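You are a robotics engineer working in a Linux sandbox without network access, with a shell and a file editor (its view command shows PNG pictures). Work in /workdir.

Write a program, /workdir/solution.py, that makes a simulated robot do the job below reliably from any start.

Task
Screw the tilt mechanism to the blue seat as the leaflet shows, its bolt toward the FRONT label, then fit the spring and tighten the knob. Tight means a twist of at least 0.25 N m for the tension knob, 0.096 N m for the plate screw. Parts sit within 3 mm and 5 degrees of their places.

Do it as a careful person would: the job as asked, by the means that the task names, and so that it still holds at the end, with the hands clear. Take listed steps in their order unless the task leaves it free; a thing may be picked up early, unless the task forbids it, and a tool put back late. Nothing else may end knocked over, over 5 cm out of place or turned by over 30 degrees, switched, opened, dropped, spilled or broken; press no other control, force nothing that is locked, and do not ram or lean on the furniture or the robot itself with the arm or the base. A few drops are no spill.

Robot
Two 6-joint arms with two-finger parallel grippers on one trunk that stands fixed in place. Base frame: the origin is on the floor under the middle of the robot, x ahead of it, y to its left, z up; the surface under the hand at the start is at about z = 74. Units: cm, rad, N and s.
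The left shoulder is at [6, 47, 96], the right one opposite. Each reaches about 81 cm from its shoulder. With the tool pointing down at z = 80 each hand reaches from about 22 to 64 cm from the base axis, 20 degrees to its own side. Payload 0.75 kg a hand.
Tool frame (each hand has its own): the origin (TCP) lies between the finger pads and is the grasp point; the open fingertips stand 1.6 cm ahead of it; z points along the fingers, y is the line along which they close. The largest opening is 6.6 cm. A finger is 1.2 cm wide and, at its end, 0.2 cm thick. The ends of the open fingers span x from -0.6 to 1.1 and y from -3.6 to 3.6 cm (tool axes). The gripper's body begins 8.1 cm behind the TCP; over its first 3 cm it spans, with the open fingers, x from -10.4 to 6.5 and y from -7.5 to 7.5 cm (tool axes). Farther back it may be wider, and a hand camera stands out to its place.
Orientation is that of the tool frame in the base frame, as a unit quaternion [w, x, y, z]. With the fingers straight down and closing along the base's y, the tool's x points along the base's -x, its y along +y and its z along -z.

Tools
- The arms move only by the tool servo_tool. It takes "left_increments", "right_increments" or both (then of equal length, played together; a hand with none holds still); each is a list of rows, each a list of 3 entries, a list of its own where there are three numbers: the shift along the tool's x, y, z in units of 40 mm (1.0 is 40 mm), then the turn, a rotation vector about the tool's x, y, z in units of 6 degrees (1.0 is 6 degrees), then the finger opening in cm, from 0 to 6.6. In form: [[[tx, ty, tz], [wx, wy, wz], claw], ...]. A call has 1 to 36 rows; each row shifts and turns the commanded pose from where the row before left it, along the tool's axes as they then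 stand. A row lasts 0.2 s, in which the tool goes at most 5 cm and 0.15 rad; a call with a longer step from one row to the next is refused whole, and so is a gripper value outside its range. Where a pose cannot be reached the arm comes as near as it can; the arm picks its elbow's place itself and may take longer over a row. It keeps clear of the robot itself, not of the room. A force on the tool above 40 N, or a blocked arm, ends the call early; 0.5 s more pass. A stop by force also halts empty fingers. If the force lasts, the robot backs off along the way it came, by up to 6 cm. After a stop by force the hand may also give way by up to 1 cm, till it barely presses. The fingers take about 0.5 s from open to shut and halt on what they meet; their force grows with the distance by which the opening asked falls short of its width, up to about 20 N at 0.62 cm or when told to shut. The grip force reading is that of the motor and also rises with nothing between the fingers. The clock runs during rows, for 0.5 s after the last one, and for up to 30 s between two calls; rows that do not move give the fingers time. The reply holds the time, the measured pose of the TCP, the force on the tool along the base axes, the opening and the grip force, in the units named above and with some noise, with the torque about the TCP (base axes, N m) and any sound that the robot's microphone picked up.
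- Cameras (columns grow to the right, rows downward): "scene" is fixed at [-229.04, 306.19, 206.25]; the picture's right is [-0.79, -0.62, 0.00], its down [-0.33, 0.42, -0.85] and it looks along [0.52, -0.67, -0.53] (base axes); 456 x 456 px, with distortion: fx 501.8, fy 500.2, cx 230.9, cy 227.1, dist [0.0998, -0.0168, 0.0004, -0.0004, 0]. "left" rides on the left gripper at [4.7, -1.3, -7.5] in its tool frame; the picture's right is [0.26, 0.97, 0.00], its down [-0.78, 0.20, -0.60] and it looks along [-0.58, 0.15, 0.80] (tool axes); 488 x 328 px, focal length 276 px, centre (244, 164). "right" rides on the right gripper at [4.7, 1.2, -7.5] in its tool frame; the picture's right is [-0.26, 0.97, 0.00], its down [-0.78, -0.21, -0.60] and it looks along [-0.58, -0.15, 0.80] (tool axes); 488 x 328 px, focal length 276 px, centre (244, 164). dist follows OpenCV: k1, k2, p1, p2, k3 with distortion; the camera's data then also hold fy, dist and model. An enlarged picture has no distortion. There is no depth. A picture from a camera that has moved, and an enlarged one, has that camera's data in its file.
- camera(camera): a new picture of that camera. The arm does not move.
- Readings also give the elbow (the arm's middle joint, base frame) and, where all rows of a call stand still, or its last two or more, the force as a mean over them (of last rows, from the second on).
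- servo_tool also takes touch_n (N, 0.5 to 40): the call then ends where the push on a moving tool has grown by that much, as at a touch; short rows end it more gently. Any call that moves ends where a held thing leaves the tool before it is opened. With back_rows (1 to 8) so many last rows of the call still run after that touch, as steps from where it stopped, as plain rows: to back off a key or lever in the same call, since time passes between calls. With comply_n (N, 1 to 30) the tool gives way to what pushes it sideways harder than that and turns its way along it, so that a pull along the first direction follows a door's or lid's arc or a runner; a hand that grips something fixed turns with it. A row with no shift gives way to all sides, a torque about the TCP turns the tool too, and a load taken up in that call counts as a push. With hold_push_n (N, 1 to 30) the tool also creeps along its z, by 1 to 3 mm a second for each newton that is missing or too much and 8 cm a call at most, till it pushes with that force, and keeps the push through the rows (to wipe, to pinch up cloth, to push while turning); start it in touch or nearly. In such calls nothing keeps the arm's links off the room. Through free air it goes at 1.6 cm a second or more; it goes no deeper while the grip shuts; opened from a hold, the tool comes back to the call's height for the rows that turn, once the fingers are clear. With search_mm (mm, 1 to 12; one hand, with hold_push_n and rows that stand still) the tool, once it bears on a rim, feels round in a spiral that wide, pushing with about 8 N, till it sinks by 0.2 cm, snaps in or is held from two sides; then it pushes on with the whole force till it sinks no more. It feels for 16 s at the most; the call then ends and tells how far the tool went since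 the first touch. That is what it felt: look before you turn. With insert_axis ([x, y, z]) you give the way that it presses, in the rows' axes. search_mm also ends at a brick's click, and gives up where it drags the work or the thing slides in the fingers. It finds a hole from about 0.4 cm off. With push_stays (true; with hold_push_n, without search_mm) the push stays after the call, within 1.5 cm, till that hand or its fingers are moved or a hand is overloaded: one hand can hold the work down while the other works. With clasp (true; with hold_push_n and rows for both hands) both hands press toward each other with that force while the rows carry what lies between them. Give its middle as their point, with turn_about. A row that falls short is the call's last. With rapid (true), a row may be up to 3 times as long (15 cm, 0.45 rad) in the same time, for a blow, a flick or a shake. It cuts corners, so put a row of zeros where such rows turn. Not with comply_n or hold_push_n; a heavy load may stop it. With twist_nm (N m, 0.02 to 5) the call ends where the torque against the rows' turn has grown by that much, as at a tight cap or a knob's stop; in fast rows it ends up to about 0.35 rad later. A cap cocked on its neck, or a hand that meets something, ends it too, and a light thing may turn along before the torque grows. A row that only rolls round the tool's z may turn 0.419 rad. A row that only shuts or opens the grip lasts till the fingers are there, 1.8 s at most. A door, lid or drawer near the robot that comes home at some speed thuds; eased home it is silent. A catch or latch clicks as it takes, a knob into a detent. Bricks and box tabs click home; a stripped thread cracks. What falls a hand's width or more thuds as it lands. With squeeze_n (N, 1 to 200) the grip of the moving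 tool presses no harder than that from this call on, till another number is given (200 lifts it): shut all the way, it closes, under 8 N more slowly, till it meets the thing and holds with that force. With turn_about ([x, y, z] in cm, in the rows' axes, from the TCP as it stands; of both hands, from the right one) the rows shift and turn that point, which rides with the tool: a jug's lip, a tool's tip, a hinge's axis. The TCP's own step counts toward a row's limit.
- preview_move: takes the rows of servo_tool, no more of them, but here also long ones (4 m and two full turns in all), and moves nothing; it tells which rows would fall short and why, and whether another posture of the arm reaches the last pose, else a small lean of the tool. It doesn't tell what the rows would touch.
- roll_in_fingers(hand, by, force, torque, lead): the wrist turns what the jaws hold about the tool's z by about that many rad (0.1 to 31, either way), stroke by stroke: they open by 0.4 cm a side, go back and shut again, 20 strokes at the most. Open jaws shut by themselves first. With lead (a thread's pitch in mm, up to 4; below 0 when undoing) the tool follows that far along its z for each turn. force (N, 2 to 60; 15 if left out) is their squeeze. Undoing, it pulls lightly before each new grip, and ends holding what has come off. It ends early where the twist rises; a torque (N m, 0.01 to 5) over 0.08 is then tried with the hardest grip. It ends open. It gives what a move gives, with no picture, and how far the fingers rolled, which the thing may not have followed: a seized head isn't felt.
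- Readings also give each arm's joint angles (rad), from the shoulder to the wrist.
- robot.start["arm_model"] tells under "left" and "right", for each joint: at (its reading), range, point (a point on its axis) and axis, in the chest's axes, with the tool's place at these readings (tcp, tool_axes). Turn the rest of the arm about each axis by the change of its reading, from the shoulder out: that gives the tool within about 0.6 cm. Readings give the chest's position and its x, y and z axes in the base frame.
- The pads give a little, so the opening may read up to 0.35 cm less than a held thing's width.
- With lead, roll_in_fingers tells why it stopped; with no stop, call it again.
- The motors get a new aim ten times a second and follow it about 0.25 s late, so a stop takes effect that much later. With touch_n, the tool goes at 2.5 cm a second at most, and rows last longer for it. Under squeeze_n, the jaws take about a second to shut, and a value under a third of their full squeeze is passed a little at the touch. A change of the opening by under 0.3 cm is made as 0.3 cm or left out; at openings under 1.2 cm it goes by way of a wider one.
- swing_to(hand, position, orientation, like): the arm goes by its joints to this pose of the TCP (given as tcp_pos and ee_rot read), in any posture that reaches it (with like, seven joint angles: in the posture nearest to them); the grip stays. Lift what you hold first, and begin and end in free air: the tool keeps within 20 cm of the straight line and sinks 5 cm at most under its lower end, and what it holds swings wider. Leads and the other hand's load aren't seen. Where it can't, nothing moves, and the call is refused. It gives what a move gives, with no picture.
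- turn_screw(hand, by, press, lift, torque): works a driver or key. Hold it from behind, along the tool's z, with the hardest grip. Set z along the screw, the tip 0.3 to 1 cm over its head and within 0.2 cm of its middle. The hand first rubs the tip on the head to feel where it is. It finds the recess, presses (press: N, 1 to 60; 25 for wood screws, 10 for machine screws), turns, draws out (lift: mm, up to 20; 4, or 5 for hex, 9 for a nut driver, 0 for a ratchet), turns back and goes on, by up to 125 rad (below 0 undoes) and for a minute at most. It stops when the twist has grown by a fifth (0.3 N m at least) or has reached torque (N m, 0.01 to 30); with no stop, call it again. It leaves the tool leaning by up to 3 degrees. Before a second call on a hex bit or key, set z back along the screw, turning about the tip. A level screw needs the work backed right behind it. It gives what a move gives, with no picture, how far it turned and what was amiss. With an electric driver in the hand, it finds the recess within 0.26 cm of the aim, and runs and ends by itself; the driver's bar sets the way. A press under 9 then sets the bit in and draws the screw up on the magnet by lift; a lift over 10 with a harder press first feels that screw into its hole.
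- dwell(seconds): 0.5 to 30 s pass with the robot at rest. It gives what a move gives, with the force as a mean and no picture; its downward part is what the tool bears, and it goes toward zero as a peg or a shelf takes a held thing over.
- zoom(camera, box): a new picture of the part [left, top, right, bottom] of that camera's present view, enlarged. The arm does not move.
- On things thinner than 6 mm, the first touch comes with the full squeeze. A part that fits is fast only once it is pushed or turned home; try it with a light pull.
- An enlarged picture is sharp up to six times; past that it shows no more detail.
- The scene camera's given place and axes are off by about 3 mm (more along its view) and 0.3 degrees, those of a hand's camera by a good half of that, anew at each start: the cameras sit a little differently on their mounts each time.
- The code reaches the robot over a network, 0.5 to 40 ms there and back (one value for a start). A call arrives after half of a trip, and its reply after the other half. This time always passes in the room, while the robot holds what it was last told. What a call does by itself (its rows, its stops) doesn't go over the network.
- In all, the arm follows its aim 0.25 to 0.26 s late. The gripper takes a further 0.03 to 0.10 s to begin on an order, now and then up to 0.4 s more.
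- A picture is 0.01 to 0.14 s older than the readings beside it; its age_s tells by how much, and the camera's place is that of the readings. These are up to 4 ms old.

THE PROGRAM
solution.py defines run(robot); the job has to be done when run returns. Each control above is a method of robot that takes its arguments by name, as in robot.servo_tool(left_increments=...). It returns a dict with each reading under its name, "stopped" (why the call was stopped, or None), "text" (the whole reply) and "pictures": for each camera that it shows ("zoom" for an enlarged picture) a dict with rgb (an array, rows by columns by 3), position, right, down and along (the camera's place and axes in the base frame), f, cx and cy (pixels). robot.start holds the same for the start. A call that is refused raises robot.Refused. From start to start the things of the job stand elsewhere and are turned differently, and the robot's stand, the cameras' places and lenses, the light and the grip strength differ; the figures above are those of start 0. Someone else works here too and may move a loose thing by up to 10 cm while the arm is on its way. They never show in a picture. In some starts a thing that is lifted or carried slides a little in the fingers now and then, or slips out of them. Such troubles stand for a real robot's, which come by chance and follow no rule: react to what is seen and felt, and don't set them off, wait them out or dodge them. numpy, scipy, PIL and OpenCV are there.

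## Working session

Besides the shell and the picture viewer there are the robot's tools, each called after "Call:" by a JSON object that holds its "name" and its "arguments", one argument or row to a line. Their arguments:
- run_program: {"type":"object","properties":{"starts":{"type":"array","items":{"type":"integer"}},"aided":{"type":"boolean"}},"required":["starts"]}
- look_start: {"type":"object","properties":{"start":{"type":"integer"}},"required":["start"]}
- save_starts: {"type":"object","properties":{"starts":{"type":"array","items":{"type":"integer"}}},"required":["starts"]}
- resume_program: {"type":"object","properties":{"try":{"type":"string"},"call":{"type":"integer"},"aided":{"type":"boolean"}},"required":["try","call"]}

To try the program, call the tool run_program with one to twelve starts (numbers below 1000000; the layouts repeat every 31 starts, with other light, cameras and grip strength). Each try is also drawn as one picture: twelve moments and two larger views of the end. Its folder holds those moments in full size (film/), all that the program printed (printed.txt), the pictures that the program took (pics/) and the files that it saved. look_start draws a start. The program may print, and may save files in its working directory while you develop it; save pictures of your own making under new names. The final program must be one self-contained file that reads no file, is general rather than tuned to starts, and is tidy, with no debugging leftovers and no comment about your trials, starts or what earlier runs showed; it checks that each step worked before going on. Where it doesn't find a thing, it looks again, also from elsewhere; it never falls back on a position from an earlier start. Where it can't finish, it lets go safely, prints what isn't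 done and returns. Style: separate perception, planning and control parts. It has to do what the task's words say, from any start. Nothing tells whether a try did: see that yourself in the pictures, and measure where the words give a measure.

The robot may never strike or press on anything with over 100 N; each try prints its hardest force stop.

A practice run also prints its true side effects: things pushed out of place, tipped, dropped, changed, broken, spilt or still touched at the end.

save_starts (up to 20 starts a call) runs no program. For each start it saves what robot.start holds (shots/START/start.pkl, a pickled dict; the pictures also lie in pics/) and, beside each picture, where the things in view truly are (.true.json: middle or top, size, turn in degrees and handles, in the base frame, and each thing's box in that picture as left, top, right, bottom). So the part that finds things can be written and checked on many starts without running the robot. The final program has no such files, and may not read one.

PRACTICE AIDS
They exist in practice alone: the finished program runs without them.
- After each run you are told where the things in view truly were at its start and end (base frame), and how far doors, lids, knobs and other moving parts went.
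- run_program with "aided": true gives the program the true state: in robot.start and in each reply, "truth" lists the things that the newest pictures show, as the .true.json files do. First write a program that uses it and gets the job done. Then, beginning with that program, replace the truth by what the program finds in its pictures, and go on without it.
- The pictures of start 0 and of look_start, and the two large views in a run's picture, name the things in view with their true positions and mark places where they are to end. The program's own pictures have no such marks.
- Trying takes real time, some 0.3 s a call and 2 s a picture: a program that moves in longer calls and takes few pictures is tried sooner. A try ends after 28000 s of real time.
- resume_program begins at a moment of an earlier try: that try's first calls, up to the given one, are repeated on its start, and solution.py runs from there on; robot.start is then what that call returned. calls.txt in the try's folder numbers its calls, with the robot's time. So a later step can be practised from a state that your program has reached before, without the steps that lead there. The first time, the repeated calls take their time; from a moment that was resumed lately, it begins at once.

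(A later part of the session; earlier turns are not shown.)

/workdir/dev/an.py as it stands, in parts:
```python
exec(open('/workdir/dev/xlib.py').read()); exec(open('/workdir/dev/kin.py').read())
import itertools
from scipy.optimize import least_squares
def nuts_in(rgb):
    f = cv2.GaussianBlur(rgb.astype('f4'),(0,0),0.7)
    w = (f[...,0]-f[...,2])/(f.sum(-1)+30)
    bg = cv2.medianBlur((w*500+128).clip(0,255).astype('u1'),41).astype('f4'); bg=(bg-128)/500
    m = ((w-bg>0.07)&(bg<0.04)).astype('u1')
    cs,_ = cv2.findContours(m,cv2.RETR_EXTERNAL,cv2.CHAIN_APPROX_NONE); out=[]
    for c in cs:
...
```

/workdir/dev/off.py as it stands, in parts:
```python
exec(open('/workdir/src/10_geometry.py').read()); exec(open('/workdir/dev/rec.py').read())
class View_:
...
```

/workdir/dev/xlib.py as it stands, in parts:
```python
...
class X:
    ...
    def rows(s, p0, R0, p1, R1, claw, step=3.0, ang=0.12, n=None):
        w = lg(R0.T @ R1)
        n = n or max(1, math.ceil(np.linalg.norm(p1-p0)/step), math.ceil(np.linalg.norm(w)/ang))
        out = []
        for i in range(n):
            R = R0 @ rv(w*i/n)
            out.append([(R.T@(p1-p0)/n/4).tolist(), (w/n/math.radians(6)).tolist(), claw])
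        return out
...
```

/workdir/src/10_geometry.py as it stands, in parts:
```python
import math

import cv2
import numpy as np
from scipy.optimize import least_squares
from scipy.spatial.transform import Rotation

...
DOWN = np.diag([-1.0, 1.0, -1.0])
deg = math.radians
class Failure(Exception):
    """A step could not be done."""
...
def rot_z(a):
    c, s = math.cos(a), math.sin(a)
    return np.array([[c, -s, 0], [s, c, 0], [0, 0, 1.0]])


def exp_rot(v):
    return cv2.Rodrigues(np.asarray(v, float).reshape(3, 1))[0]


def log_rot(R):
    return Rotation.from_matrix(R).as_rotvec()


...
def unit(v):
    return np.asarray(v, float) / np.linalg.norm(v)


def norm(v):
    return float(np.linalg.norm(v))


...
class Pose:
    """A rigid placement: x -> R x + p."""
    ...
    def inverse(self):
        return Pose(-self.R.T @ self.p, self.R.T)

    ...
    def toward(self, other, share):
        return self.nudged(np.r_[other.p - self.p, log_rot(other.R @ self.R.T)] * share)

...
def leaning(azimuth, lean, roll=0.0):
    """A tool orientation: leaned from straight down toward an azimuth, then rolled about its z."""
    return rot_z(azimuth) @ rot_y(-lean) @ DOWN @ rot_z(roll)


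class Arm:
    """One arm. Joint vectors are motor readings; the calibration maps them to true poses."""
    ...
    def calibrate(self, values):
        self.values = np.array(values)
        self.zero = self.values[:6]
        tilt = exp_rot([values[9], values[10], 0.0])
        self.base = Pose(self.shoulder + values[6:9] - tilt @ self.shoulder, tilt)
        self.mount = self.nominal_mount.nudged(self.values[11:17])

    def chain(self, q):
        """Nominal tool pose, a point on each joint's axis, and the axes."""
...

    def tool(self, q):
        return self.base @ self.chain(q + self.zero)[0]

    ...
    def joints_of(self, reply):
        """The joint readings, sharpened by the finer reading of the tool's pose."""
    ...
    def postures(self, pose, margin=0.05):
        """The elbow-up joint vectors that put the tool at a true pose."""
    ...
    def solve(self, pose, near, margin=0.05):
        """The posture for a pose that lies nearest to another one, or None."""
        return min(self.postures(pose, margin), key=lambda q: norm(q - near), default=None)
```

View /workdir/m1.png

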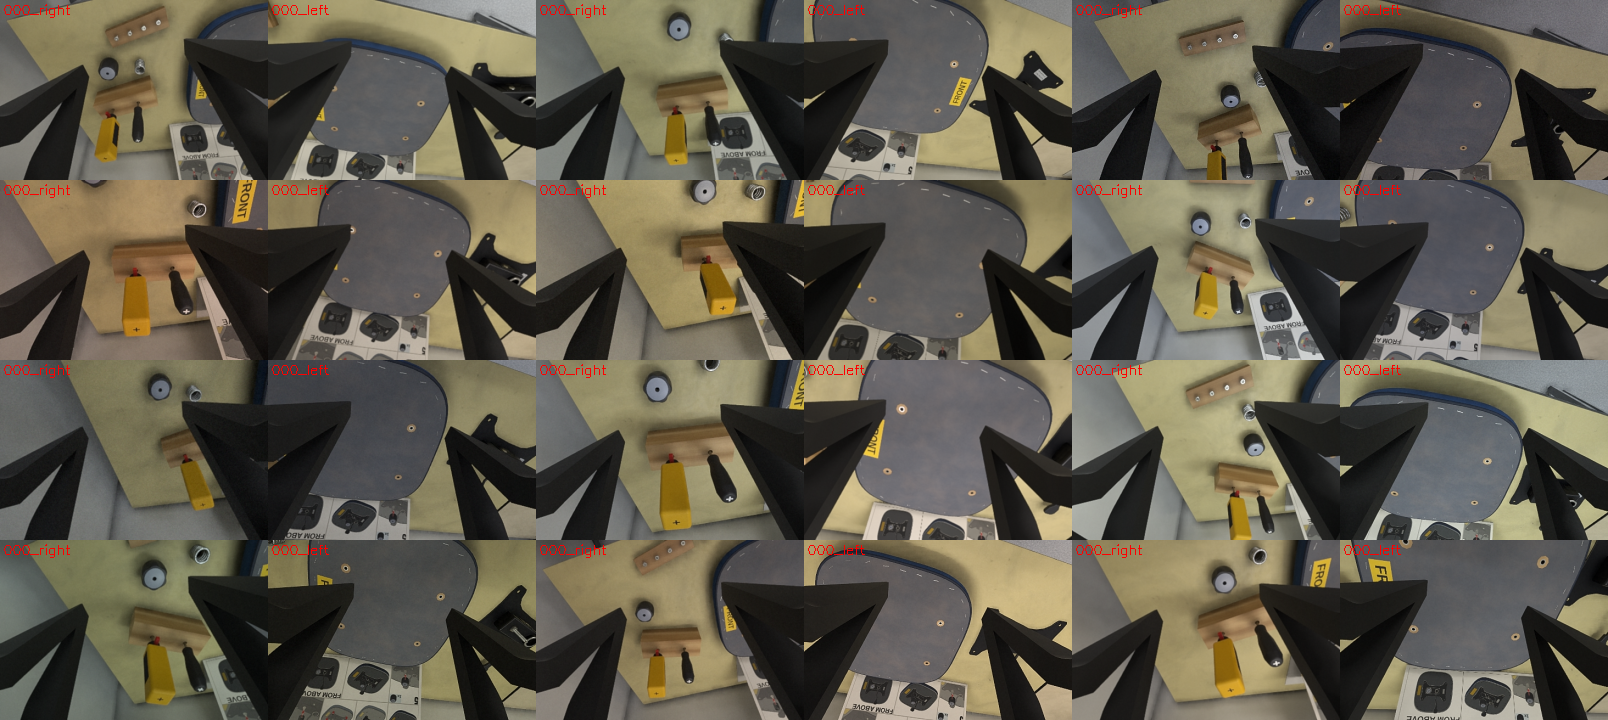

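```bash
cd /workdir; mkdir -p old; cp src/*.py old/; 
python - <<'EOF'
s=open('src/10_geometry.py').read()
s=s.replace('''import math

import cv2
import numpy as np
from scipy.optimize import least_squares
''','''import itertools
import math

import cv2
import numpy as np
from scipy.optimize import least_squares
from scipy.spatial import ConvexHull
''')
s=s.replace('''    def tool(self, q):
''','''    def links(self, postures):
        """For many postures at once: true elbows, wrists and tool orientations."""
        q = np.atleast_2d(postures) + self.zero
        s = self.side
        upper = Rotation.from_euler("ZY", np.c_[s * q[:, 0], q[:, 1]]).as_matrix()
        fore = Rotation.from_euler("ZY", np.c_[s * q[:, 0], q[:, 1] + q[:, 2]]).as_matrix()
        tool = fore @ Rotation.from_euler("ZYZ", q[:, 3:] * [s, 1, s]).as_matrix()
        elbow = self.shoulder + upper @ self.upper
        return self.base(elbow), self.base(elbow + fore[:, :, 2] * self.fore), self.base.R @ tool

    def tool(self, q):
''')
open('src/10_geometry.py','w').write(s)
EOF
cat > src/40_planning.py <<'EOF'

# ======================================================================================
# Planning
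# ======================================================================================

class Box:
    """An obstacle: the span from low to high in some frame."""

    def __init__(self, low, high, frame=Pose()):
        self.centre = frame(np.add(low, high) / 2)
        self.R = frame.R
        self.half = np.subtract(high, low) / 2

    def distance(self, points):
        d = np.abs((points - self.centre) @ self.R) - self.half
        return np.linalg.norm(np.maximum(d, 0), axis=-1) + np.minimum(d.max(-1), 0)

    def blocks(self, eye, points):
        """Which lines of sight from the eye to the points pass through the box."""
        a = (eye - self.centre) @ self.R
        d = (np.atleast_2d(points) - eye) @ self.R + 1e-9
        t0, t1 = (-self.half - a) / d, (self.half - a) / d
        return np.maximum(np.minimum(t0, t1).max(-1), 0) < np.minimum(np.maximum(t0, t1).min(-1), 0.97)


class Body:
    """Spheres (x, y, z, radius) that cover an arm, its gripper and what that holds."""

    FINGERTIP = [(0.0, 0.1, 1.0, 0.7), (0.1, 0.3, -0.5, 1.1)]
    FINGER = [(0.2, 0.7, -2.5, 1.7), (-1.3, 1.2, -5.0, 1.7), (1.9, 1.2, -5.0, 1.7)]
    PALM = ([(x, y, -8.4, 1.8) for x in (-1.1, 1.1) for y in (-6.3, -3.2, 0.0, 3.2, 6.3)]
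            + [(-1.2, 0, -11.5, 3.7), (-6.0, 0, -12.0, 2.9), (-9.3, 0, -11.4, 3.2), (-1.0, 0, -15.5, 3.5)])
    ALONG = np.linspace(0.0, 1.0, 8)[:, None]

    def __init__(self, arm):
        self.arm = arm
        self.opening = 6.6
        self.load = np.zeros((0, 4))

    def hand_spheres(self, tips):
        fingers = [(x, side * (y + self.opening / 2), z, r) for side in (-1, 1)
                   for x, y, z, r in self.FINGER + (self.FINGERTIP if tips else [])]
        camera = [(3.3, 1.2 * self.arm.side, -8.6, 1.0), (5.3, 1.2 * self.arm.side, -8.0, 1.4)]
        return np.vstack([fingers, self.PALM, camera] + ([self.load] if tips else []))

    def spheres(self, postures, tips=True):
        """Centres (posture, sphere, xyz) and radii: eight on the forearm, eight on the upper arm, then the hand."""
        elbow, wrist, R = self.arm.links(postures)
        hand = self.hand_spheres(tips)
        centres = np.concatenate([
            wrist[:, None] + self.ALONG * (elbow - wrist)[:, None],
            elbow[:, None] + 0.7 * self.ALONG * (self.arm.shoulder - elbow)[:, None],
            wrist[:, None] + (hand[:, :3] + [0, 0, self.arm.hand]) @ R.transpose(0, 2, 1)], axis=1)
        return centres, np.r_[[3.4] * 8, [4.5] * 8, hand[:, 3]]


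class Planner:
    """Finds postures and paths for one arm among the obstacles and the other arm."""

    MARGIN = 2.0
    LEVER = np.array([50.0, 55.0, 45.0, 16.0, 24.0, 13.0])
    TRUNK = Box([-30, -60, 0], [12, 60, 99]), Box([-30, -18, 0], [12, 18, 190])

    def __init__(self, body, obstacles, other):
        """obstacles maps names to lists of boxes; other() gives the other arm's spheres."""
        self.body = body
        self.arm = body.arm
        self.obstacles = obstacles
        self.other = other
        self.random = np.random.default_rng(0)

    def clearance(self, postures, ignore=(), tips=True):
        """For each posture, the least distance to anything that it should not touch."""
        centres, radii = self.body.spheres(postures, tips)
        hand, sizes = centres[:, 16:], radii[16:]
        gaps = [box.distance(centres) - radii for name, boxes in self.obstacles.items()
                if name not in ignore for box in boxes]
        gaps += [box.distance(hand) - sizes for box in self.TRUNK]
        gaps.append(self._gaps(hand, sizes, centres[:, 3:16], radii[3:16]) + 1.5)
        if "other arm" not in ignore:
            gaps.append(self._gaps(centres, radii, *self.other()) - 0.5)
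        return np.min([gap.min(1) for gap in gaps], axis=0)

    @staticmethod
    def _gaps(a, ra, b, rb):
        square = (a * a).sum(-1)[..., None] + (b * b).sum(-1)[:, None] - 2 * a @ b.transpose(0, 2, 1)
        return (np.sqrt(np.maximum(square, 0)) - rb).min(-1) - ra

    def strain(self, q):
        """How awkward a posture is: stretched, near a joint's end, or with the wrist nearly straight."""
        room = np.minimum(q - Arm.LOW, Arm.HIGH - q)
        return (np.sum(np.maximum(0.3 - room, 0)) * 6 + max(0.35 - abs(q[4]), 0) * 8
                + max(0.65 - q[2], 0) * 5 + max(q[2] - 2.3, 0) * 2)

    def distance(self, a, b):
        return np.linalg.norm((a - b) * self.LEVER, axis=-1)

    def line(self, start, goal, step=2.0):
        """Postures along a straight line from a posture to a pose; None if a part is out of reach."""
        begin = self.arm.tool(start)
        count = max(1, math.ceil(max(norm(goal.p - begin.p), 20 * norm(log_rot(goal.R @ begin.R.T))) / step))
        path = [start]
        for i in range(1, count + 1):
            q = self.arm.solve(begin.toward(goal, i / count), path[-1], 0.02)
            if q is None or np.abs(q - path[-1]).max() > 0.7:
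                return None
            path.append(q)
        return path

    def route(self, start, goal, tilt=None, ignore=()):
        """Corners of a free joint path, or None. With tilt, the hand stays that near to its attitude."""
        ends = np.array([start, goal])
        at_ends = self.clearance(ends, ignore)
        up = self.arm.tool(start).R[2]

        def free(a, b):
            """The share of the leg from a to b that is free."""
            steps = np.linspace(a, b, 2 + int(self.distance(a, b) / 2.5))
            near_ends = (at_ends - 0.3 + 0.12 * self.distance(steps[:, None], ends)).min(1)
            good = self.clearance(steps, ignore) >= np.minimum(self.MARGIN, near_ends)
            if tilt is not None:
                good &= self.arm.links(steps)[2][:, 2] @ up > math.cos(tilt)
            return 1.0 if good.all() else max(good.argmin() - 2, 0) / (len(steps) - 1)

        path = [start, goal] if free(start, goal) == 1.0 else self._grow(start, goal, free, tilt)
        return path and self._shorten(path, free)

    def _sample(self, anchor, tilt):
        pose = self.arm.tool(anchor)
        while True:
            wide = self.random.random()
            turn = rot_z(self.random.normal() * 1.5 * wide)
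            if tilt is None:
                turn = turn @ exp_rot(self.random.normal(size=3) * 0.6 * wide)
            shift = self.random.normal(size=3) * [20, 25, 12] * wide + [-8 * wide, 0, 4 + 14 * wide]
            found = self.arm.postures(Pose(pose.p + shift, turn @ pose.R))
            if found:
                return found[self.random.integers(len(found))]

    def _grow(self, start, goal, free, tilt):
        """Grows a tree from each end until they meet."""
        trees = [[(start, None)], [(goal, None)]]

        def reach(tree, target):
            index = int(self.distance(np.array([q for q, _ in tree]), target).argmin())
            share = free(tree[index][0], target)
            if share > 0:
                tree.append((tree[index][0] + share * (target - tree[index][0]), index))
            return share

        for turn in range(900):
            one, other = trees[turn % 2], trees[1 - turn % 2]
            anchor = trees[self.random.integers(2)]
            if reach(one, self._sample(anchor[self.random.integers(len(anchor))][0], tilt)) > 0 \
                    and reach(other, one[-1][0]) == 1.0:
                halves = []
                for tree in trees:
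                    halves.append([tree[-1]])
                    while halves[-1][-1][1] is not None:
                        halves[-1].append(tree[halves[-1][-1][1]])
                return [q for q, _ in halves[0][::-1] + halves[1][1:]]
        return None

    def _shorten(self, path, free):
        def without_detours(path):
            kept = [0]
            while kept[-1] < len(path) - 1:
                kept.append(next(j for j in range(len(path) - 1, kept[-1], -1)
                                 if j == kept[-1] + 1 or free(path[kept[-1]], path[j]) == 1.0))
            return [path[i] for i in kept]

        path = without_detours(path)
        for _ in range(8 * (len(path) - 2)):
            if len(path) > 2:
                i = self.random.integers(1, len(path) - 1)
                target = path[i - 1] + self.random.random() * (path[i + 1] - path[i - 1])
                moved = path[i] + 0.4 * (target - path[i])
                if free(path[i - 1], moved) == 1.0 and free(moved, path[i + 1]) == 1.0:
                    path[i] = moved
        return without_detours(path)
EOF
cat > src/50_control.py <<'EOF'

# ======================================================================================
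# Control
# ======================================================================================

class Dropped(Failure):
    """What a hand held has left it."""


class Bumped(Failure):
    """A move was ended by something in its way."""


class Link:
    """The connection to the robot; keeps the newest readings."""

    def __init__(self, robot):
        self.robot = robot
        self.reading = robot.start

    def call(self, tool, **arguments):
        reply = getattr(self.robot, tool)(**arguments)
        if "left_tcp_pos" in reply:
            self.reading = reply
        return reply


class Hand:
    """Moves one arm, making up for the sag and the friction of its soft joints."""

    OPEN = 6.6
    STIFFNESS = np.array([70.0, 270.0, 200.0, 55.0, 150.0, 30.0]) * 100   # N cm per rad
    FRICTION = np.array([3.3, 8.0, 6.0, 5.0, 3.5, 2.0]) / 1000            # rad by which a moving joint trails

    def __init__(self, link, name, obstacles):
        self.link = link
        self.name = name
        self.arm = Arm(name, link.robot.start)
        self.body = Body(self.arm)
        self.other = None
        self.planner = Planner(self.body, obstacles, lambda: self.other.body.spheres(self.other.q))
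        self.opening = self.OPEN
        self.sag = np.zeros(6)
        self.friction = self.FRICTION.copy()
        self._joints = None, None
        self.command = self.q

    # ---- readings

    @property
    def q(self):
        if self._joints[0] is not self.link.reading:
            self._joints = self.link.reading, self.arm.joints_of(self.link.reading)
        return self._joints[1]

    @property
    def pose(self):
        return self.arm.tool(self.q)

    @property
    def gap(self):
        return self.link.reading[self.name + "_finger_gap"]

    def rest(self, seconds=0.5):
        """Stands still; gives the mean force on the tool."""
        reply = self.link.call("dwell", seconds=seconds)
        return np.array(reply.get(self.name + "_mean force", reply[self.name + "_force"]))

    # ---- single calls

    def _check(self, reply):
        if reply["stopped"]:
            self.command = self.q
            kind = Dropped if "left the tool" in reply["stopped"] else Bumped
            raise kind(f"{self.name} hand: {reply['stopped']}")
        return reply

    def aim(self, command, splits=3):
        """Sends the joints straight to a command."""
        pose = self.arm.chain(command)[0]
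        try:
            reply = self.link.call("swing_to", hand=self.name, position=pose.p.tolist(),
                                   orientation=np.roll(Rotation.from_matrix(pose.R).as_quat(), 1).tolist(),
                                   like=np.insert(command, 2, 0.0).tolist())
        except self.link.robot.Refused as refusal:
            if not splits:
                raise Failure(f"{self.name} hand: {refusal}")
            self.aim((self.command + command) / 2, splits - 1)
            return self.aim(command, splits - 1)
        self.command = np.array(command)
        return self._check(reply)

    def play(self, rows, **options):
        for i in range(0, len(rows), 36):
            reply = self._check(self.link.call("servo_tool", **{self.name + "_increments": rows[i:i + 36]}, **options))
        return reply

    def grip(self, opening, rows=3, **options):
        """Opens or shuts the fingers; gives the gap."""
        self.opening = opening
        self.play([[[0, 0, 0], [0, 0, 0], opening]] * rows, **options)
        self.body.opening = self.gap
        return self.gap

    # ---- moves through free air

    def _leg(self, q):
        """A straight joint move; learns the sag from where it ends."""
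        moved = q - self.q
        lead = self.friction * np.clip(moved / 0.003, -1, 1)
        self.aim(q + self.sag + lead)
        sure = np.abs(moved) > 0.03
        self.sag += 0.8 * sure * np.clip(self.command - self.q - lead - self.sag, -0.02, 0.02)

    def travel(self, goal, tilt=None, ignore=()):
        """Goes to a posture by a planned path."""
        path = self.planner.route(self.q, goal, tilt, ignore)
        if path is None:
            raise Failure(f"no free path for the {self.name} hand")
        for a, b in zip(path, path[1:]):
            parts = math.ceil(max(self.planner.distance(a, b) / 45, np.abs(b - a).max() / 1.6, 0.1))
            for q in np.linspace(a, b, parts + 1)[1:]:
                self._leg(q)
EOF
cat > src/30_perception.py <<'EOF'

# ======================================================================================
# Perception
# ======================================================================================

FOCAL = 275.5
SIZE = np.array([488.0, 328.0])


class View:
    """A picture of a hand's camera. Its place follows the arm's calibration."""

    FINGER = np.array([(x, y, z) for xs, ys, z in (((-0.6, 0.6), (-0.05, 0.3), 1.7), ((-2.0, 2.4), (-0.05, 2.0), -2.8),
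                                                   ((-2.8, 3.3), (-0.05, 2.6), -4.6), ((-2.8, 3.3), (-0.05, 2.6), -6.2))
                       for x in xs for y in ys])
    FINGER_FACES = ConvexHull(FINGER).equations

    def __init__(self, arm, q, gap, picture=None):
        self.arm = arm
        self.q = q
        self.gap = gap
        self.f, self.centre = FOCAL, SIZE / 2
        if picture is not None:
            self.rgb = picture["rgb"].astype(np.float32)
            self.f, self.centre = picture["f"], np.array([picture["cx"], picture["cy"]])

    @property
    def pose(self):
        return self.arm.camera(self.q)

    def project(self, points):
        local = self.pose.inverse()(points)
        return local[..., :2] / np.maximum(local[..., 2:], 0.1) * self.f + self.centre

    def rays(self, pixels):
        flat = (np.asarray(pixels, float) - self.centre) / self.f
        return np.concatenate([flat, np.ones_like(flat[..., :1])], axis=-1) @ self.pose.R.T

    def on_level(self, pixels, z):
        """Where the pixels' rays meet a level plane."""
        rays, eye = self.rays(pixels), self.pose.p
        return eye + rays * (z - eye[2]) / rays[..., 2:]

    def shows(self, points, border=1.0, slack=0.1):
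        """Which points lie in the picture and not behind a finger."""
        pixels = self.project(points)
        seen = ((pixels > border) & (pixels < SIZE - border)).all(-1)
        eye = self.arm.mount.p
        sight = self.arm.tool(self.q).inverse()(points) - eye
        for side in (np.array([1, 1, 1]), np.array([1, -1, 1])):
            outside = self.FINGER_FACES[:, :3] @ (eye * side - [0, self.gap / 2, 0]) + self.FINGER_FACES[:, 3] - slack
            rate = (sight * side) @ self.FINGER_FACES[:, :3].T + 1e-9
            crossing = -outside / rate
            seen &= np.where(rate < 0, crossing, 0).max(-1) > np.where(rate > 0, crossing, 1).min(-1).clip(max=1)
        return seen

    def sample(self, points):
        """The colours at a grid of points in space."""
        pixels = (self.project(points) - 0.5).astype(np.float32)
        return cv2.remap(self.rgb, pixels[..., 0], pixels[..., 1], cv2.INTER_CUBIC, borderMode=cv2.BORDER_REPLICATE)

    def grain(self, point):
        """The size of a pixel at a point."""
        return norm(point - self.pose.p) / self.f
EOF
cat > dev/rec2.py <<'EOF'
import pickle,time
np.set_printoptions(precision=3, suppress=True, linewidth=170)
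class Rec:
    def __init__(s, robot):
        s._r = robot; s.start = robot.start; s.Refused = robot.Refused; s.log = [('start', {}, robot.start)]; s.t0=time.time()
    def __getattr__(s, name):
        def f(**kw):
            try: o = getattr(s._r, name)(**kw)
            except s.Refused as e:
                print('REFUSED',name,str(e)[:150]); raise
            s.log.append((name, kw, o)); return o
        return f
    def save(s): pickle.dump(s.log, open('log.pkl', 'wb')); print('real %.0f s, %d calls'%(time.time()-s.t0,len(s.log)))
CAL={4:{'left': [0.01401, -0.00215, -0.00964, -0.04375, -0.00688, -0.02042, -0.00768, -0.11561, -0.05139, 0.00386, 0.00635, 0.0669, 0.04458, 0.06517, -0.00172, 0.00097, 1e-05], 'right': [0.00781, 0.00171, -0.00201, -0.02454, -0.01719, -0.00305, -0.00291, 0.1145, -0.04471, -0.00158, -0.00147, 0.16434, 0.15966, 0.01816, -0.00291, -0.00055, -0.00013]},
8:{'left': [-0.00342, 0.00643, 0.00664, -0.00038, -0.01755, 0.06659, -0.00189, 0.03259, 0.06862, -0.0007, -0.0085, -0.04134, -0.15075, 0.11043, -0.00192, 0.0006, -7e-05], 'right': [-0.00108, 0.00014, 0.00035, 0.01371, -0.02479, 0.0022, -0.00523, -0.03483, -0.03796, 0.00101, -0.00035, 0.22588, 0.05596, -0.46636, 0.00058, 0.00087, 1e-05]}}
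def truth(o,name): return [t for t in o.get('truth',[]) if name in t['name']]
def notes(o): return [l[:150] for l in o['text'].split('\n') if not any(l.startswith(k) for k in ('t:','left_','right_','chest','head pan','left joints','right joints','stops so far','stopped in'))]
def tr(o,*names):
    for t in o.get('truth',[]):
        if any(n in t['name'] for n in names): print('     ',t['name'][:22],t['centre'],'yaw',t.get('yaw'),'tilt',t.get('tilt'),t.get('now',''))
def sayt(rb,H,tip=(0,0,0),tag=''):
    o=H.link.reading; P=H.pose
    print('#%d'%(len(rb.log)-1),'t%.1f'%o['t'],tag,H.name[0],P(tip).round(2),'F',o.get(H.name+'_mean force',o[H.name+'_force']),'T',o[H.name+'_torque'],'gap',H.gap,o['stopped'] or '',notes(o) or '')
EOF
cat > dev/e29.py <<'EOF'
def run(robot):
    rb=Rec(robot); link=Link(rb); st=robot.start
    s=truth(st,'typist seat')[0]; S=Pose([s['centre'][0],s['centre'][1],79.8],rot_z(deg(s['yaw'])))
    ob={'table':[Box([14,-200,0],[200,200,74])],'seat':[Box([-18,-19,-6],[18,19,2],S)],'leaflet':[Box([S.p[0]+21,-40,0],[200,40,103])],
        'left':[Box([30,22,0],[90,60,86])],'right':[Box([20,-50,0],[90,-15,81]),Box([S.p[0],-50,0],[90,-22,99])]}
    L,R=Hand(link,'left',ob),Hand(link,'right',ob); L.other,R.other=R,L
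    nuts=S([[a*10.5,b*7.5,0] for a in (-1,1) for b in (-1,1)]); rng=np.random.default_rng(1)
    try:
        for H in (L,R):
            O=H.other
            O.travel(O.arm.solve(Pose([36,-O.arm.side*44,112],DOWN),O.q))
            views=[]
            while len(views)<36:
                k=len(views)%3
                T=S.p+rng.normal(size=3)*[3,3,0] if k else nuts[rng.integers(4)]+rng.normal(size=3)*[2,2,0]
                d=rng.uniform(24,40) if k else rng.uniform(13,22)
                Rt=leaning(rng.uniform(-np.pi,np.pi),deg(rng.uniform(0,80 if k==2 else 50)),rng.uniform(-np.pi,np.pi))
                m=H.arm.mount; P=Pose(T-Rt@m.R[:,2]*d-Rt@m.p,Rt)
                if (Rt@m.R[:,2])[2]>-0.45: continue
                for q in H.arm.postures(P,0.12):
                    if abs(q[4])>0.15 and H.planner.clearance(q)[0]>3 and View(H.arm,q,6.6).shows(nuts,20,0.5).sum()>=(3 if k else 1): views.append(q); break
            while views:
                q=views.pop(int(H.planner.distance(np.array(views),H.q).argmin()))
                t0=time.process_time(); t1=link.reading['t']; n=len(rb.log); q0=H.q
                try: H.travel(q)
                except Failure as e: print('fail',e); continue
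                print(H.name,q.round(2),'d %.0f'%H.planner.distance(q,q0),'calls',len(rb.log)-n,'cpu %.2f'%(time.process_time()-t0),'sim %.1f'%(link.reading['t']-t1),'miss',((H.q-q)*1e3).round(0),'sag',(H.sag*1e3).round(0))
                link.call('camera',camera=H.name)
    finally:
        rb.save()
EOF
cat > mk.sh <<'EOF'
#!/bin/bash
cd /workdir; cat src/[1-6]*.py dev/rec2.py "$@" > solution.py
EOF
./mk.sh dev/e29.py
```

```text
(no output)
```

Call:
{"name": "run_program", "arguments": {
  "starts": [4,8],
  "aided": true
}}

```text
start 4: the program ran to its end; ended at 118 s after 159 calls; force stops 0; side effects: none; picture: runs/046_start4/film.png
truly, at the start (base frame, cm): blue typist seat middle [45.4, 1.0, 76.9], turned -89.0 degrees; tilt mechanism middle [43.5, 37.0, 78.9], turned -83.0 degrees; tension spring middle [40.5, -26.6, 76.0], turned -73.0 degrees; tension knob middle [39.0, -35.8, 76.4], turned -82.0 degrees; electric cross screwdriver middle [50.1, -34.8, 89.9], turned -127.0 degrees; way bar (green end pushed in: it drives in; red: o middle [49.7, -34.5, 84.8], slid to 0.5 (shut -0.5, open 0.5); cross screwdriver middle [55.2, -28.2, 84.1], turned -127.0 degrees; screw block middle [26.7, -27.7, 75.0], turned -78.0 degrees; tool block middle [52.7, -31.5, 77.5], turned -127.0 degrees
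truly, at the end (base frame, cm): blue typist seat middle [45.4, 1.0, 76.9], turned -89.0 degrees; tilt mechanism middle [43.5, 37.0, 78.9], turned -83.0 degrees; tension spring middle [40.5, -26.6, 76.0], turned -73.0 degrees; tension knob middle [39.0, -35.8, 76.4], turned -82.0 degrees; cross screwdriver middle [55.2, -28.2, 84.1], turned -127.0 degrees; electric cross screwdriver middle [50.1, -34.8, 89.9], turned -127.0 degrees; tool block middle [52.7, -31.5, 77.5], turned -127.0 degrees; leaflet middle [76.6, 5.3, 87.3], turned -92.0 degrees; screw block middle [26.7, -27.7, 75.0], turned -78.0 degrees
truly, parts that move: way bar (green end pushed in: it drives in; red: o slides from -5 (shut) to 5 (open) mm: 5 at the start, 5 to 5 on the way, 5 at the end; electric cross screwdriver shaft turns from 0 (shut) to 360 (open) degrees: 0 at the start, 0 to 0 on the way, 0 at the end
calls 1 cpu 0.01 sim 1.5 miss [ -1.  20. -13.  -1.  15.   1.] sag [ -2. -27.  -5.   2.  -4.  -2.]
right [ 0.91  0.43  1.04 -0.36  1.17 -2.46] d 13 calls 1 cpu 0.01 sim 1.0 miss [ 4. -2.  4.  1. -7. -4.] sag [ -5. -26.  -9.   1.   1.   0.]
right [1.03 0.88 0.77 0.19 1.34 0.04] d 44 calls 2 cpu 0.01 sim 3.3 miss [-2. -1. -1.  2.  0. -4.] sag [ -2. -17.  -7.   1.  -5.   2.]
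right [ 1.11  0.69  0.82 -0.05  1.6   0.5 ] d 15 calls 1 cpu 0.01 sim 1.1 miss [ 1. 11.  0.  1. -8. -5.] sag [ -3. -26.  -7.   1.   1.   5.]
right [ 1.12  0.56  0.86 -0.    1.6   1.03] d 11 calls 1 cpu 0.01 sim 1.1 miss [ 1.  4. -3.  1.  5.  6.] sag [ -3. -29.  -4.   0.   1.   1.]
right [1.   0.66 1.16 0.25 1.35 1.42] d 18 calls 1 cpu 0.01 sim 1.1 miss [ -8. -14.  -3.  -2.   6.  -5.] sag [  4. -18.  -1.   2.  -4.   4.]
right [0.79 0.62 1.16 0.37 1.41 1.42] d 11 calls 1 cpu 0.01 sim 1.0 miss [-7.  8.  9. -2. -9.  4.] sag [  9. -18.  -1.   3.   3.   4.]
right [0.82 0.4  1.09 0.37 1.21 1.92] d 16 calls 1 cpu 0.01 sim 1.1 miss [11.  4. 14.  7.  1. -4.] sag [  0. -21. -12.   3.   2.   8.]
right [0.82 0.56 1.34 0.03 1.01 2.88] d 20 calls 1 cpu 0.01 sim 1.4 miss [-0. -9. -4. -1. -2.  8.] sag [  0. -14.  -9.   4.   4.   2.]
right [ 0.92  0.75  1.05 -0.02  1.39  2.49] d 20 calls 1 cpu 0.01 sim 1.2 miss [ 4. -2.  5.  4. -3. -1.] sag [ -3. -13. -13.   1.   6.   2.]
right [ 1.15  0.73  0.97 -0.27  1.1   2.38] d 14 calls 1 cpu 0.01 sim 1.1 miss [ 8. 12.  1.  6.  5.  8.] sag [-10. -13. -14.  -4.   2.  -4.]
right [ 1.15  0.87  0.8  -0.06  1.05  2.11] d 12 calls 1 cpu 0.01 sim 0.9 miss [-8.  1.  1. -5.  5.  3.] sag [-10. -13. -14.  -0.  -2.  -7.]
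right [ 0.8   0.78  0.93 -0.07  1.22  1.45] d 21 calls 1 cpu 0.01 sim 1.3 miss [-19.  16.  -3.  -5.  -9.  -3.] sag [  6. -26. -12.  -0.   6.  -5.]
right [1.09 0.25 1.61 0.22 0.74 1.18] d 47 calls 2 cpu 0.01 sim 2.2 miss [ 0. -6.  1. -5. -1.  5.] sag [ -4. -24.  -5.   1.  -2.  -4.]
right [ 1.2  -0.05  2.08 -0.65  0.97 -0.03] d 35 calls 1 cpu 0.01 sim 1.8 miss [-6. -9. -2. 10. -2. -8.] sag [  1. -17.  -3.  -7.  -1.   3.]
right [ 0.87 -0.15  2.07 -0.21  0.92 -0.55] d 20 calls 1 cpu 0.01 sim 1.2 miss [-0. -5.  7. -6. -1.  5.] sag [  2. -13.  -3.  -2.   0.  -1.]
right [ 0.99  0.09  1.98 -1.78  0.25 -1.59] d 36 calls 1 cpu 0.01 sim 2.5 miss [  3.  -0.   7. -12.   1.   9.] sag [ -1. -13.  -9.   8.  -0.  -8.]
right [ 0.59  1.08  0.36  0.35  1.82 -1.08] d 107 calls 3 cpu 0.02 sim 4.6 miss [-1. -4.  9. -0. -8. -3.] sag [  1. -12. -18.   4.   6.   2.]
real 112 s, 160 calls

start 8: the program ran to its end; ended at 116 s after 157 calls; force stops 0; side effects: none; picture: runs/046_start8/film.png
truly, at the start (base frame, cm): blue typist seat middle [41.3, -1.5, 76.9], turned -93.0 degrees; tilt mechanism middle [46.1, 38.0, 78.9], turned -72.0 degrees; tension spring middle [37.7, -23.9, 76.0], turned -92.0 degrees; tension knob middle [37.1, -34.1, 76.4], turned 41.0 degrees; electric cross screwdriver middle [46.6, -41.3, 89.9], turned -93.0 degrees; way bar (green end pushed in: it drives in; red: o middle [46.1, -41.2, 84.8], slid to 0.5 (shut -0.5, open 0.5); cross screwdriver middle [47.0, -32.9, 84.1], turned -93.0 degrees; tool block middle [46.9, -37.0, 77.5], turned -93.0 degrees; screw block middle [26.6, -33.6, 75.0], turned -78.0 degrees; leaflet middle [77.0, 3.8, 87.3], turned -94.0 degrees
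truly, at the end (base frame, cm): blue typist seat middle [41.3, -1.5, 76.9], turned -93.0 degrees; tilt mechanism middle [46.1, 38.0, 78.9], turned -72.0 degrees; tension spring middle [37.7, -23.9, 76.0], turned -92.0 degrees; tension knob middle [37.1, -34.1, 76.4], turned 41.0 degrees; plate screw middle [25.6, -28.4, 76.2], turned -78.0 degrees; plate screw middle [26.3, -31.8, 76.2], turned -78.0 degrees; plate screw middle [27.0, -35.3, 76.2], turned -78.0 degrees; plate screw middle [27.7, -38.7, 76.2], turned -78.0 degrees; cross screwdriver middle [47.0, -32.9, 84.1], turned -93.0 degrees; screw block middle [26.6, -33.6, 75.0], turned -78.0 degrees; tool block middle [46.9, -37.0, 77.5], turned -93.0 degrees; electric cross screwdriver middle [46.6, -41.3, 89.9], turned -93.0 degrees; leaflet middle [77.0, 3.8, 87.3], turned -94.0 degrees
truly, parts that move: way bar (green end pushed in: it drives in; red: o slides from -5 (shut) to 5 (open) mm: 5 at the start, 5 to 5 on the way, 5 at the end; electric cross screwdriver shaft turns from 0 (shut) to 360 (open) degrees: 0 at the start, 0 to 0 on the way, 0 at the end
 sim 1.3 miss [ -6.  21. -12.  -3.   3.   3.] sag [  5. -28.  -5.   5.  -1.   1.]
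right [0.78 1.   0.56 0.41 1.37 0.66] d 34 calls 2 cpu 0.06 sim 2.8 miss [-6. -4.  3. -3. -3.  2.] sag [ -2. -17.  -7.   1.   2.  -4.]
right [ 1.16  0.97  0.67 -0.22  1.31  0.77] d 22 calls 1 cpu 0.01 sim 1.5 miss [ 4. 15.  7.  6. -3. -5.] sag [ -5. -29. -12.  -3.   4.  -0.]
right [ 1.33  0.81  0.83 -0.49  2.02  0.28] d 23 calls 1 cpu 0.01 sim 1.5 miss [-4.  2. -8. -2.  6. -1.] sag [ -2. -30.  -6.  -2.  -0.   1.]
right [ 1.03  0.64  0.72 -0.41  2.06 -0.93] d 24 calls 1 cpu 0.01 sim 1.7 miss [-3. -4.  3. -1. -0.  3.] sag [  0. -28.  -8.  -1.  -0.  -2.]
right [ 0.76  0.63  0.73 -0.17  1.74 -1.27] d 17 calls 1 cpu 0.01 sim 1.1 miss [-8.  4. -8. -1. 14. -6.] sag [  7. -28.  -8.  -0. -12.   3.]
right [ 0.9   0.58  1.24 -0.17  1.36 -2.36] d 30 calls 1 cpu 0.01 sim 1.5 miss [  8.   0.  -2.  -4. -13.  11.] sag [  0. -28.  -6.  -0.  -1.  -6.]
right [ 1.36  0.62  1.07 -0.77  1.11 -2.62] d 27 calls 1 cpu 0.01 sim 1.4 miss [  6. -16.   8.   9.  -3.  -3.] sag [ -4. -15. -13.  -7.   1.  -3.]
right [ 1.37  0.68  0.74 -0.95  1.6  -2.15] d 21 calls 1 cpu 0.01 sim 1.3 miss [-5. -3.  5. -5. -5.  1.] sag [ -4. -12. -17.  -3.   5.  -4.]
right [ 1.18  0.7   1.08 -0.01  1.31 -0.01] d 37 calls 2 cpu 0.01 sim 3.0 miss [-3.  5. -3.  3.  1. -3.] sag [  1. -12.  -5.  -4.  -1.   3.]
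right [1.06 0.33 1.2  0.04 1.78 0.07] d 25 calls 1 cpu 0.01 sim 1.3 miss [-1. 14. -2. -3.  1.  2.] sag [  2. -23.  -3.  -1.  -2.   1.]
right [ 1.29  0.45  1.59 -0.7   1.26  0.14] d 28 calls 1 cpu 0.01 sim 1.6 miss [ 3. -9.  4.  3. -5.  1.] sag [ -1. -16.  -7.  -4.   2.   0.]
right [ 1.29  0.35  1.76 -0.9   1.16 -0.16] d 11 calls 1 cpu 0.01 sim 0.9 miss [-1.  9. -8.  6.  6. -3.] sag [ -1. -22.  -1.  -8.  -3.   3.]
right [ 1.25  0.41  1.81 -0.68  1.27 -0.37] d 7 calls 1 cpu 0.01 sim 1.0 miss [  1. -10.   4.  -8.  -2.   8.] sag [ -1. -14.  -4.  -2.  -1.  -4.]
right [ 0.88 -0.02  2.07 -0.38  0.78 -0.89] d 35 calls 1 cpu 0.01 sim 1.3 miss [-1.  3. -0. -1.  5. -1.] sag [ -1. -17.  -4.  -1.  -5.  -3.]
right [ 0.92 -0.22  1.98 -0.08  1.23 -0.52] d 17 calls 1 cpu 0.01 sim 1.3 miss [-2. -7.  6.  2. -7. -8.] sag [  1. -12.  -8.  -3.   0.   4.]
right [1.08 0.52 0.98 0.01 1.18 2.35] d 72 calls 2 cpu 0.01 sim 3.5 miss [-1.  7. -8.  2.  4. -4.] sag [ -0. -17.  -2.  -2.   0.   4.]
right [ 1.    0.69  1.12 -0.18  1.39  2.9 ] d 15 calls 1 cpu 0.01 sim 1.2 miss [-5. -3.  3. -3. -0.  2.] sag [  4. -15.  -5.   1.   1.   2.]
real 114 s, 158 calls
```

```bash
cd /workdir; grep -c . runs/046_start4/printed.txt; grep -E "REFUSED|fail" runs/046_start*/printed.txt | head; cat > dev/off.py <<'EOF'
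import glob,sys
for f_ in sorted(glob.glob('/workdir/src/[1-6]*.py')): exec(compile(open(f_).read(),f_,'exec'))
exec(open('/workdir/dev/rec2.py').read())
def load(run,cal=None):
    L=pickle.load(open(run+'/log.pkl','rb')); st=L[0][2]
    A={h:Arm(h,st) for h in ('left','right')}
    if cal:
        for h in A: A[h].calibrate(cal[h])
    last=st; out={}; prev=st
    for i,(n,kw,o) in enumerate(L):
        if 'left_tcp_pos' in o and n not in ('camera','zoom'): prev=last; last=o
        if n in('camera','zoom') and kw['camera']!='scene':
            h=kw['camera']; pic=list(o['pictures'].values())[0]
            v=View(A[h],A[h].joints_of(last),last[h+'_finger_gap'],pic); v.reply=o; v.last=last; v.prev=prev; v.i=i; v.pic=pic; out[i]=v
    return out,L,A
def tri(obs):
    A=np.zeros((3,3)); b=np.zeros(3)
    for v,uv in obs:
        d=unit(v.rays(uv)); M=np.eye(3)-np.outer(d,d); A+=M; b+=M@v.pose.p
    P=np.linalg.solve(A,b); return P,[round(norm(v.project(P)-uv),1) for v,uv in obs]
def ortho(v,F,z,xr,yr,s=30):
    xs=np.arange(xr[0],xr[1],1/s); ys=np.arange(yr[1],yr[0],-1/s); X,Y=np.meshgrid(xs,ys)
    return v.sample(F(np.dstack([X,Y,np.full_like(X,z)])))[...,::-1].clip(0,255).astype('u1')
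def tile(ims,cols,out='m1.png'):
    h=max(i.shape[0] for i in ims); w=max(i.shape[1] for i in ims)
    ims=[np.pad(i if i.ndim==3 else np.dstack([i]*3),((0,h-i.shape[0]+2),(0,w-i.shape[1]+2),(0,0))).clip(0,255).astype('u1') for i in ims]
    while len(ims)%cols: ims.append(np.zeros_like(ims[0]))
    cv2.imwrite(out,np.vstack([np.hstack(ims[i:i+cols]) for i in range(0,len(ims),cols)]))
def bgr(v): return np.ascontiguousarray(v.rgb[...,::-1]).astype('u1')
def gam(im,g=0.6): return (255*(np.clip(im,0,255)/255.)**g).astype('u1')
EOF
cat > t12.py <<'EOF'
exec(open('dev/off.py').read())
ims=[];wide=[]
for s in (4,8):
    V,L,A=load('runs/046_start%d'%s,CAL[s]); t=truth(L[0][2],'typist seat')[0]; S=Pose([t['centre'][0]+0.3,t['centre'][1],79.8],rot_z(deg(t['yaw'])))
    nuts=S([[a*10.5,b*7.5,0] for a in (-1,1) for b in (-1,1)])
    for v in list(V.values())[::3]:
        for n in nuts[v.shows(nuts,10,0.3)][:2]: ims.append(ortho(v,Pose(n),0,(-2,2),(-2,2),30))
    for v in list(V.values())[::24]:
        im=bgr(v); X,Y=np.meshgrid(np.arange(488)+.5,np.arange(328)+.5); P=v.pose.p+v.rays(np.dstack([X,Y]))*30
        m=v.shows(P,0,0).astype('u1'); im[cv2.Canny(m*255,50,100)>0]=(0,0,255); wide.append(im)
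tile(ims[:91],13); tile(wide,3,'m2.png')
EOF
python t12.py
```

```text
73
```

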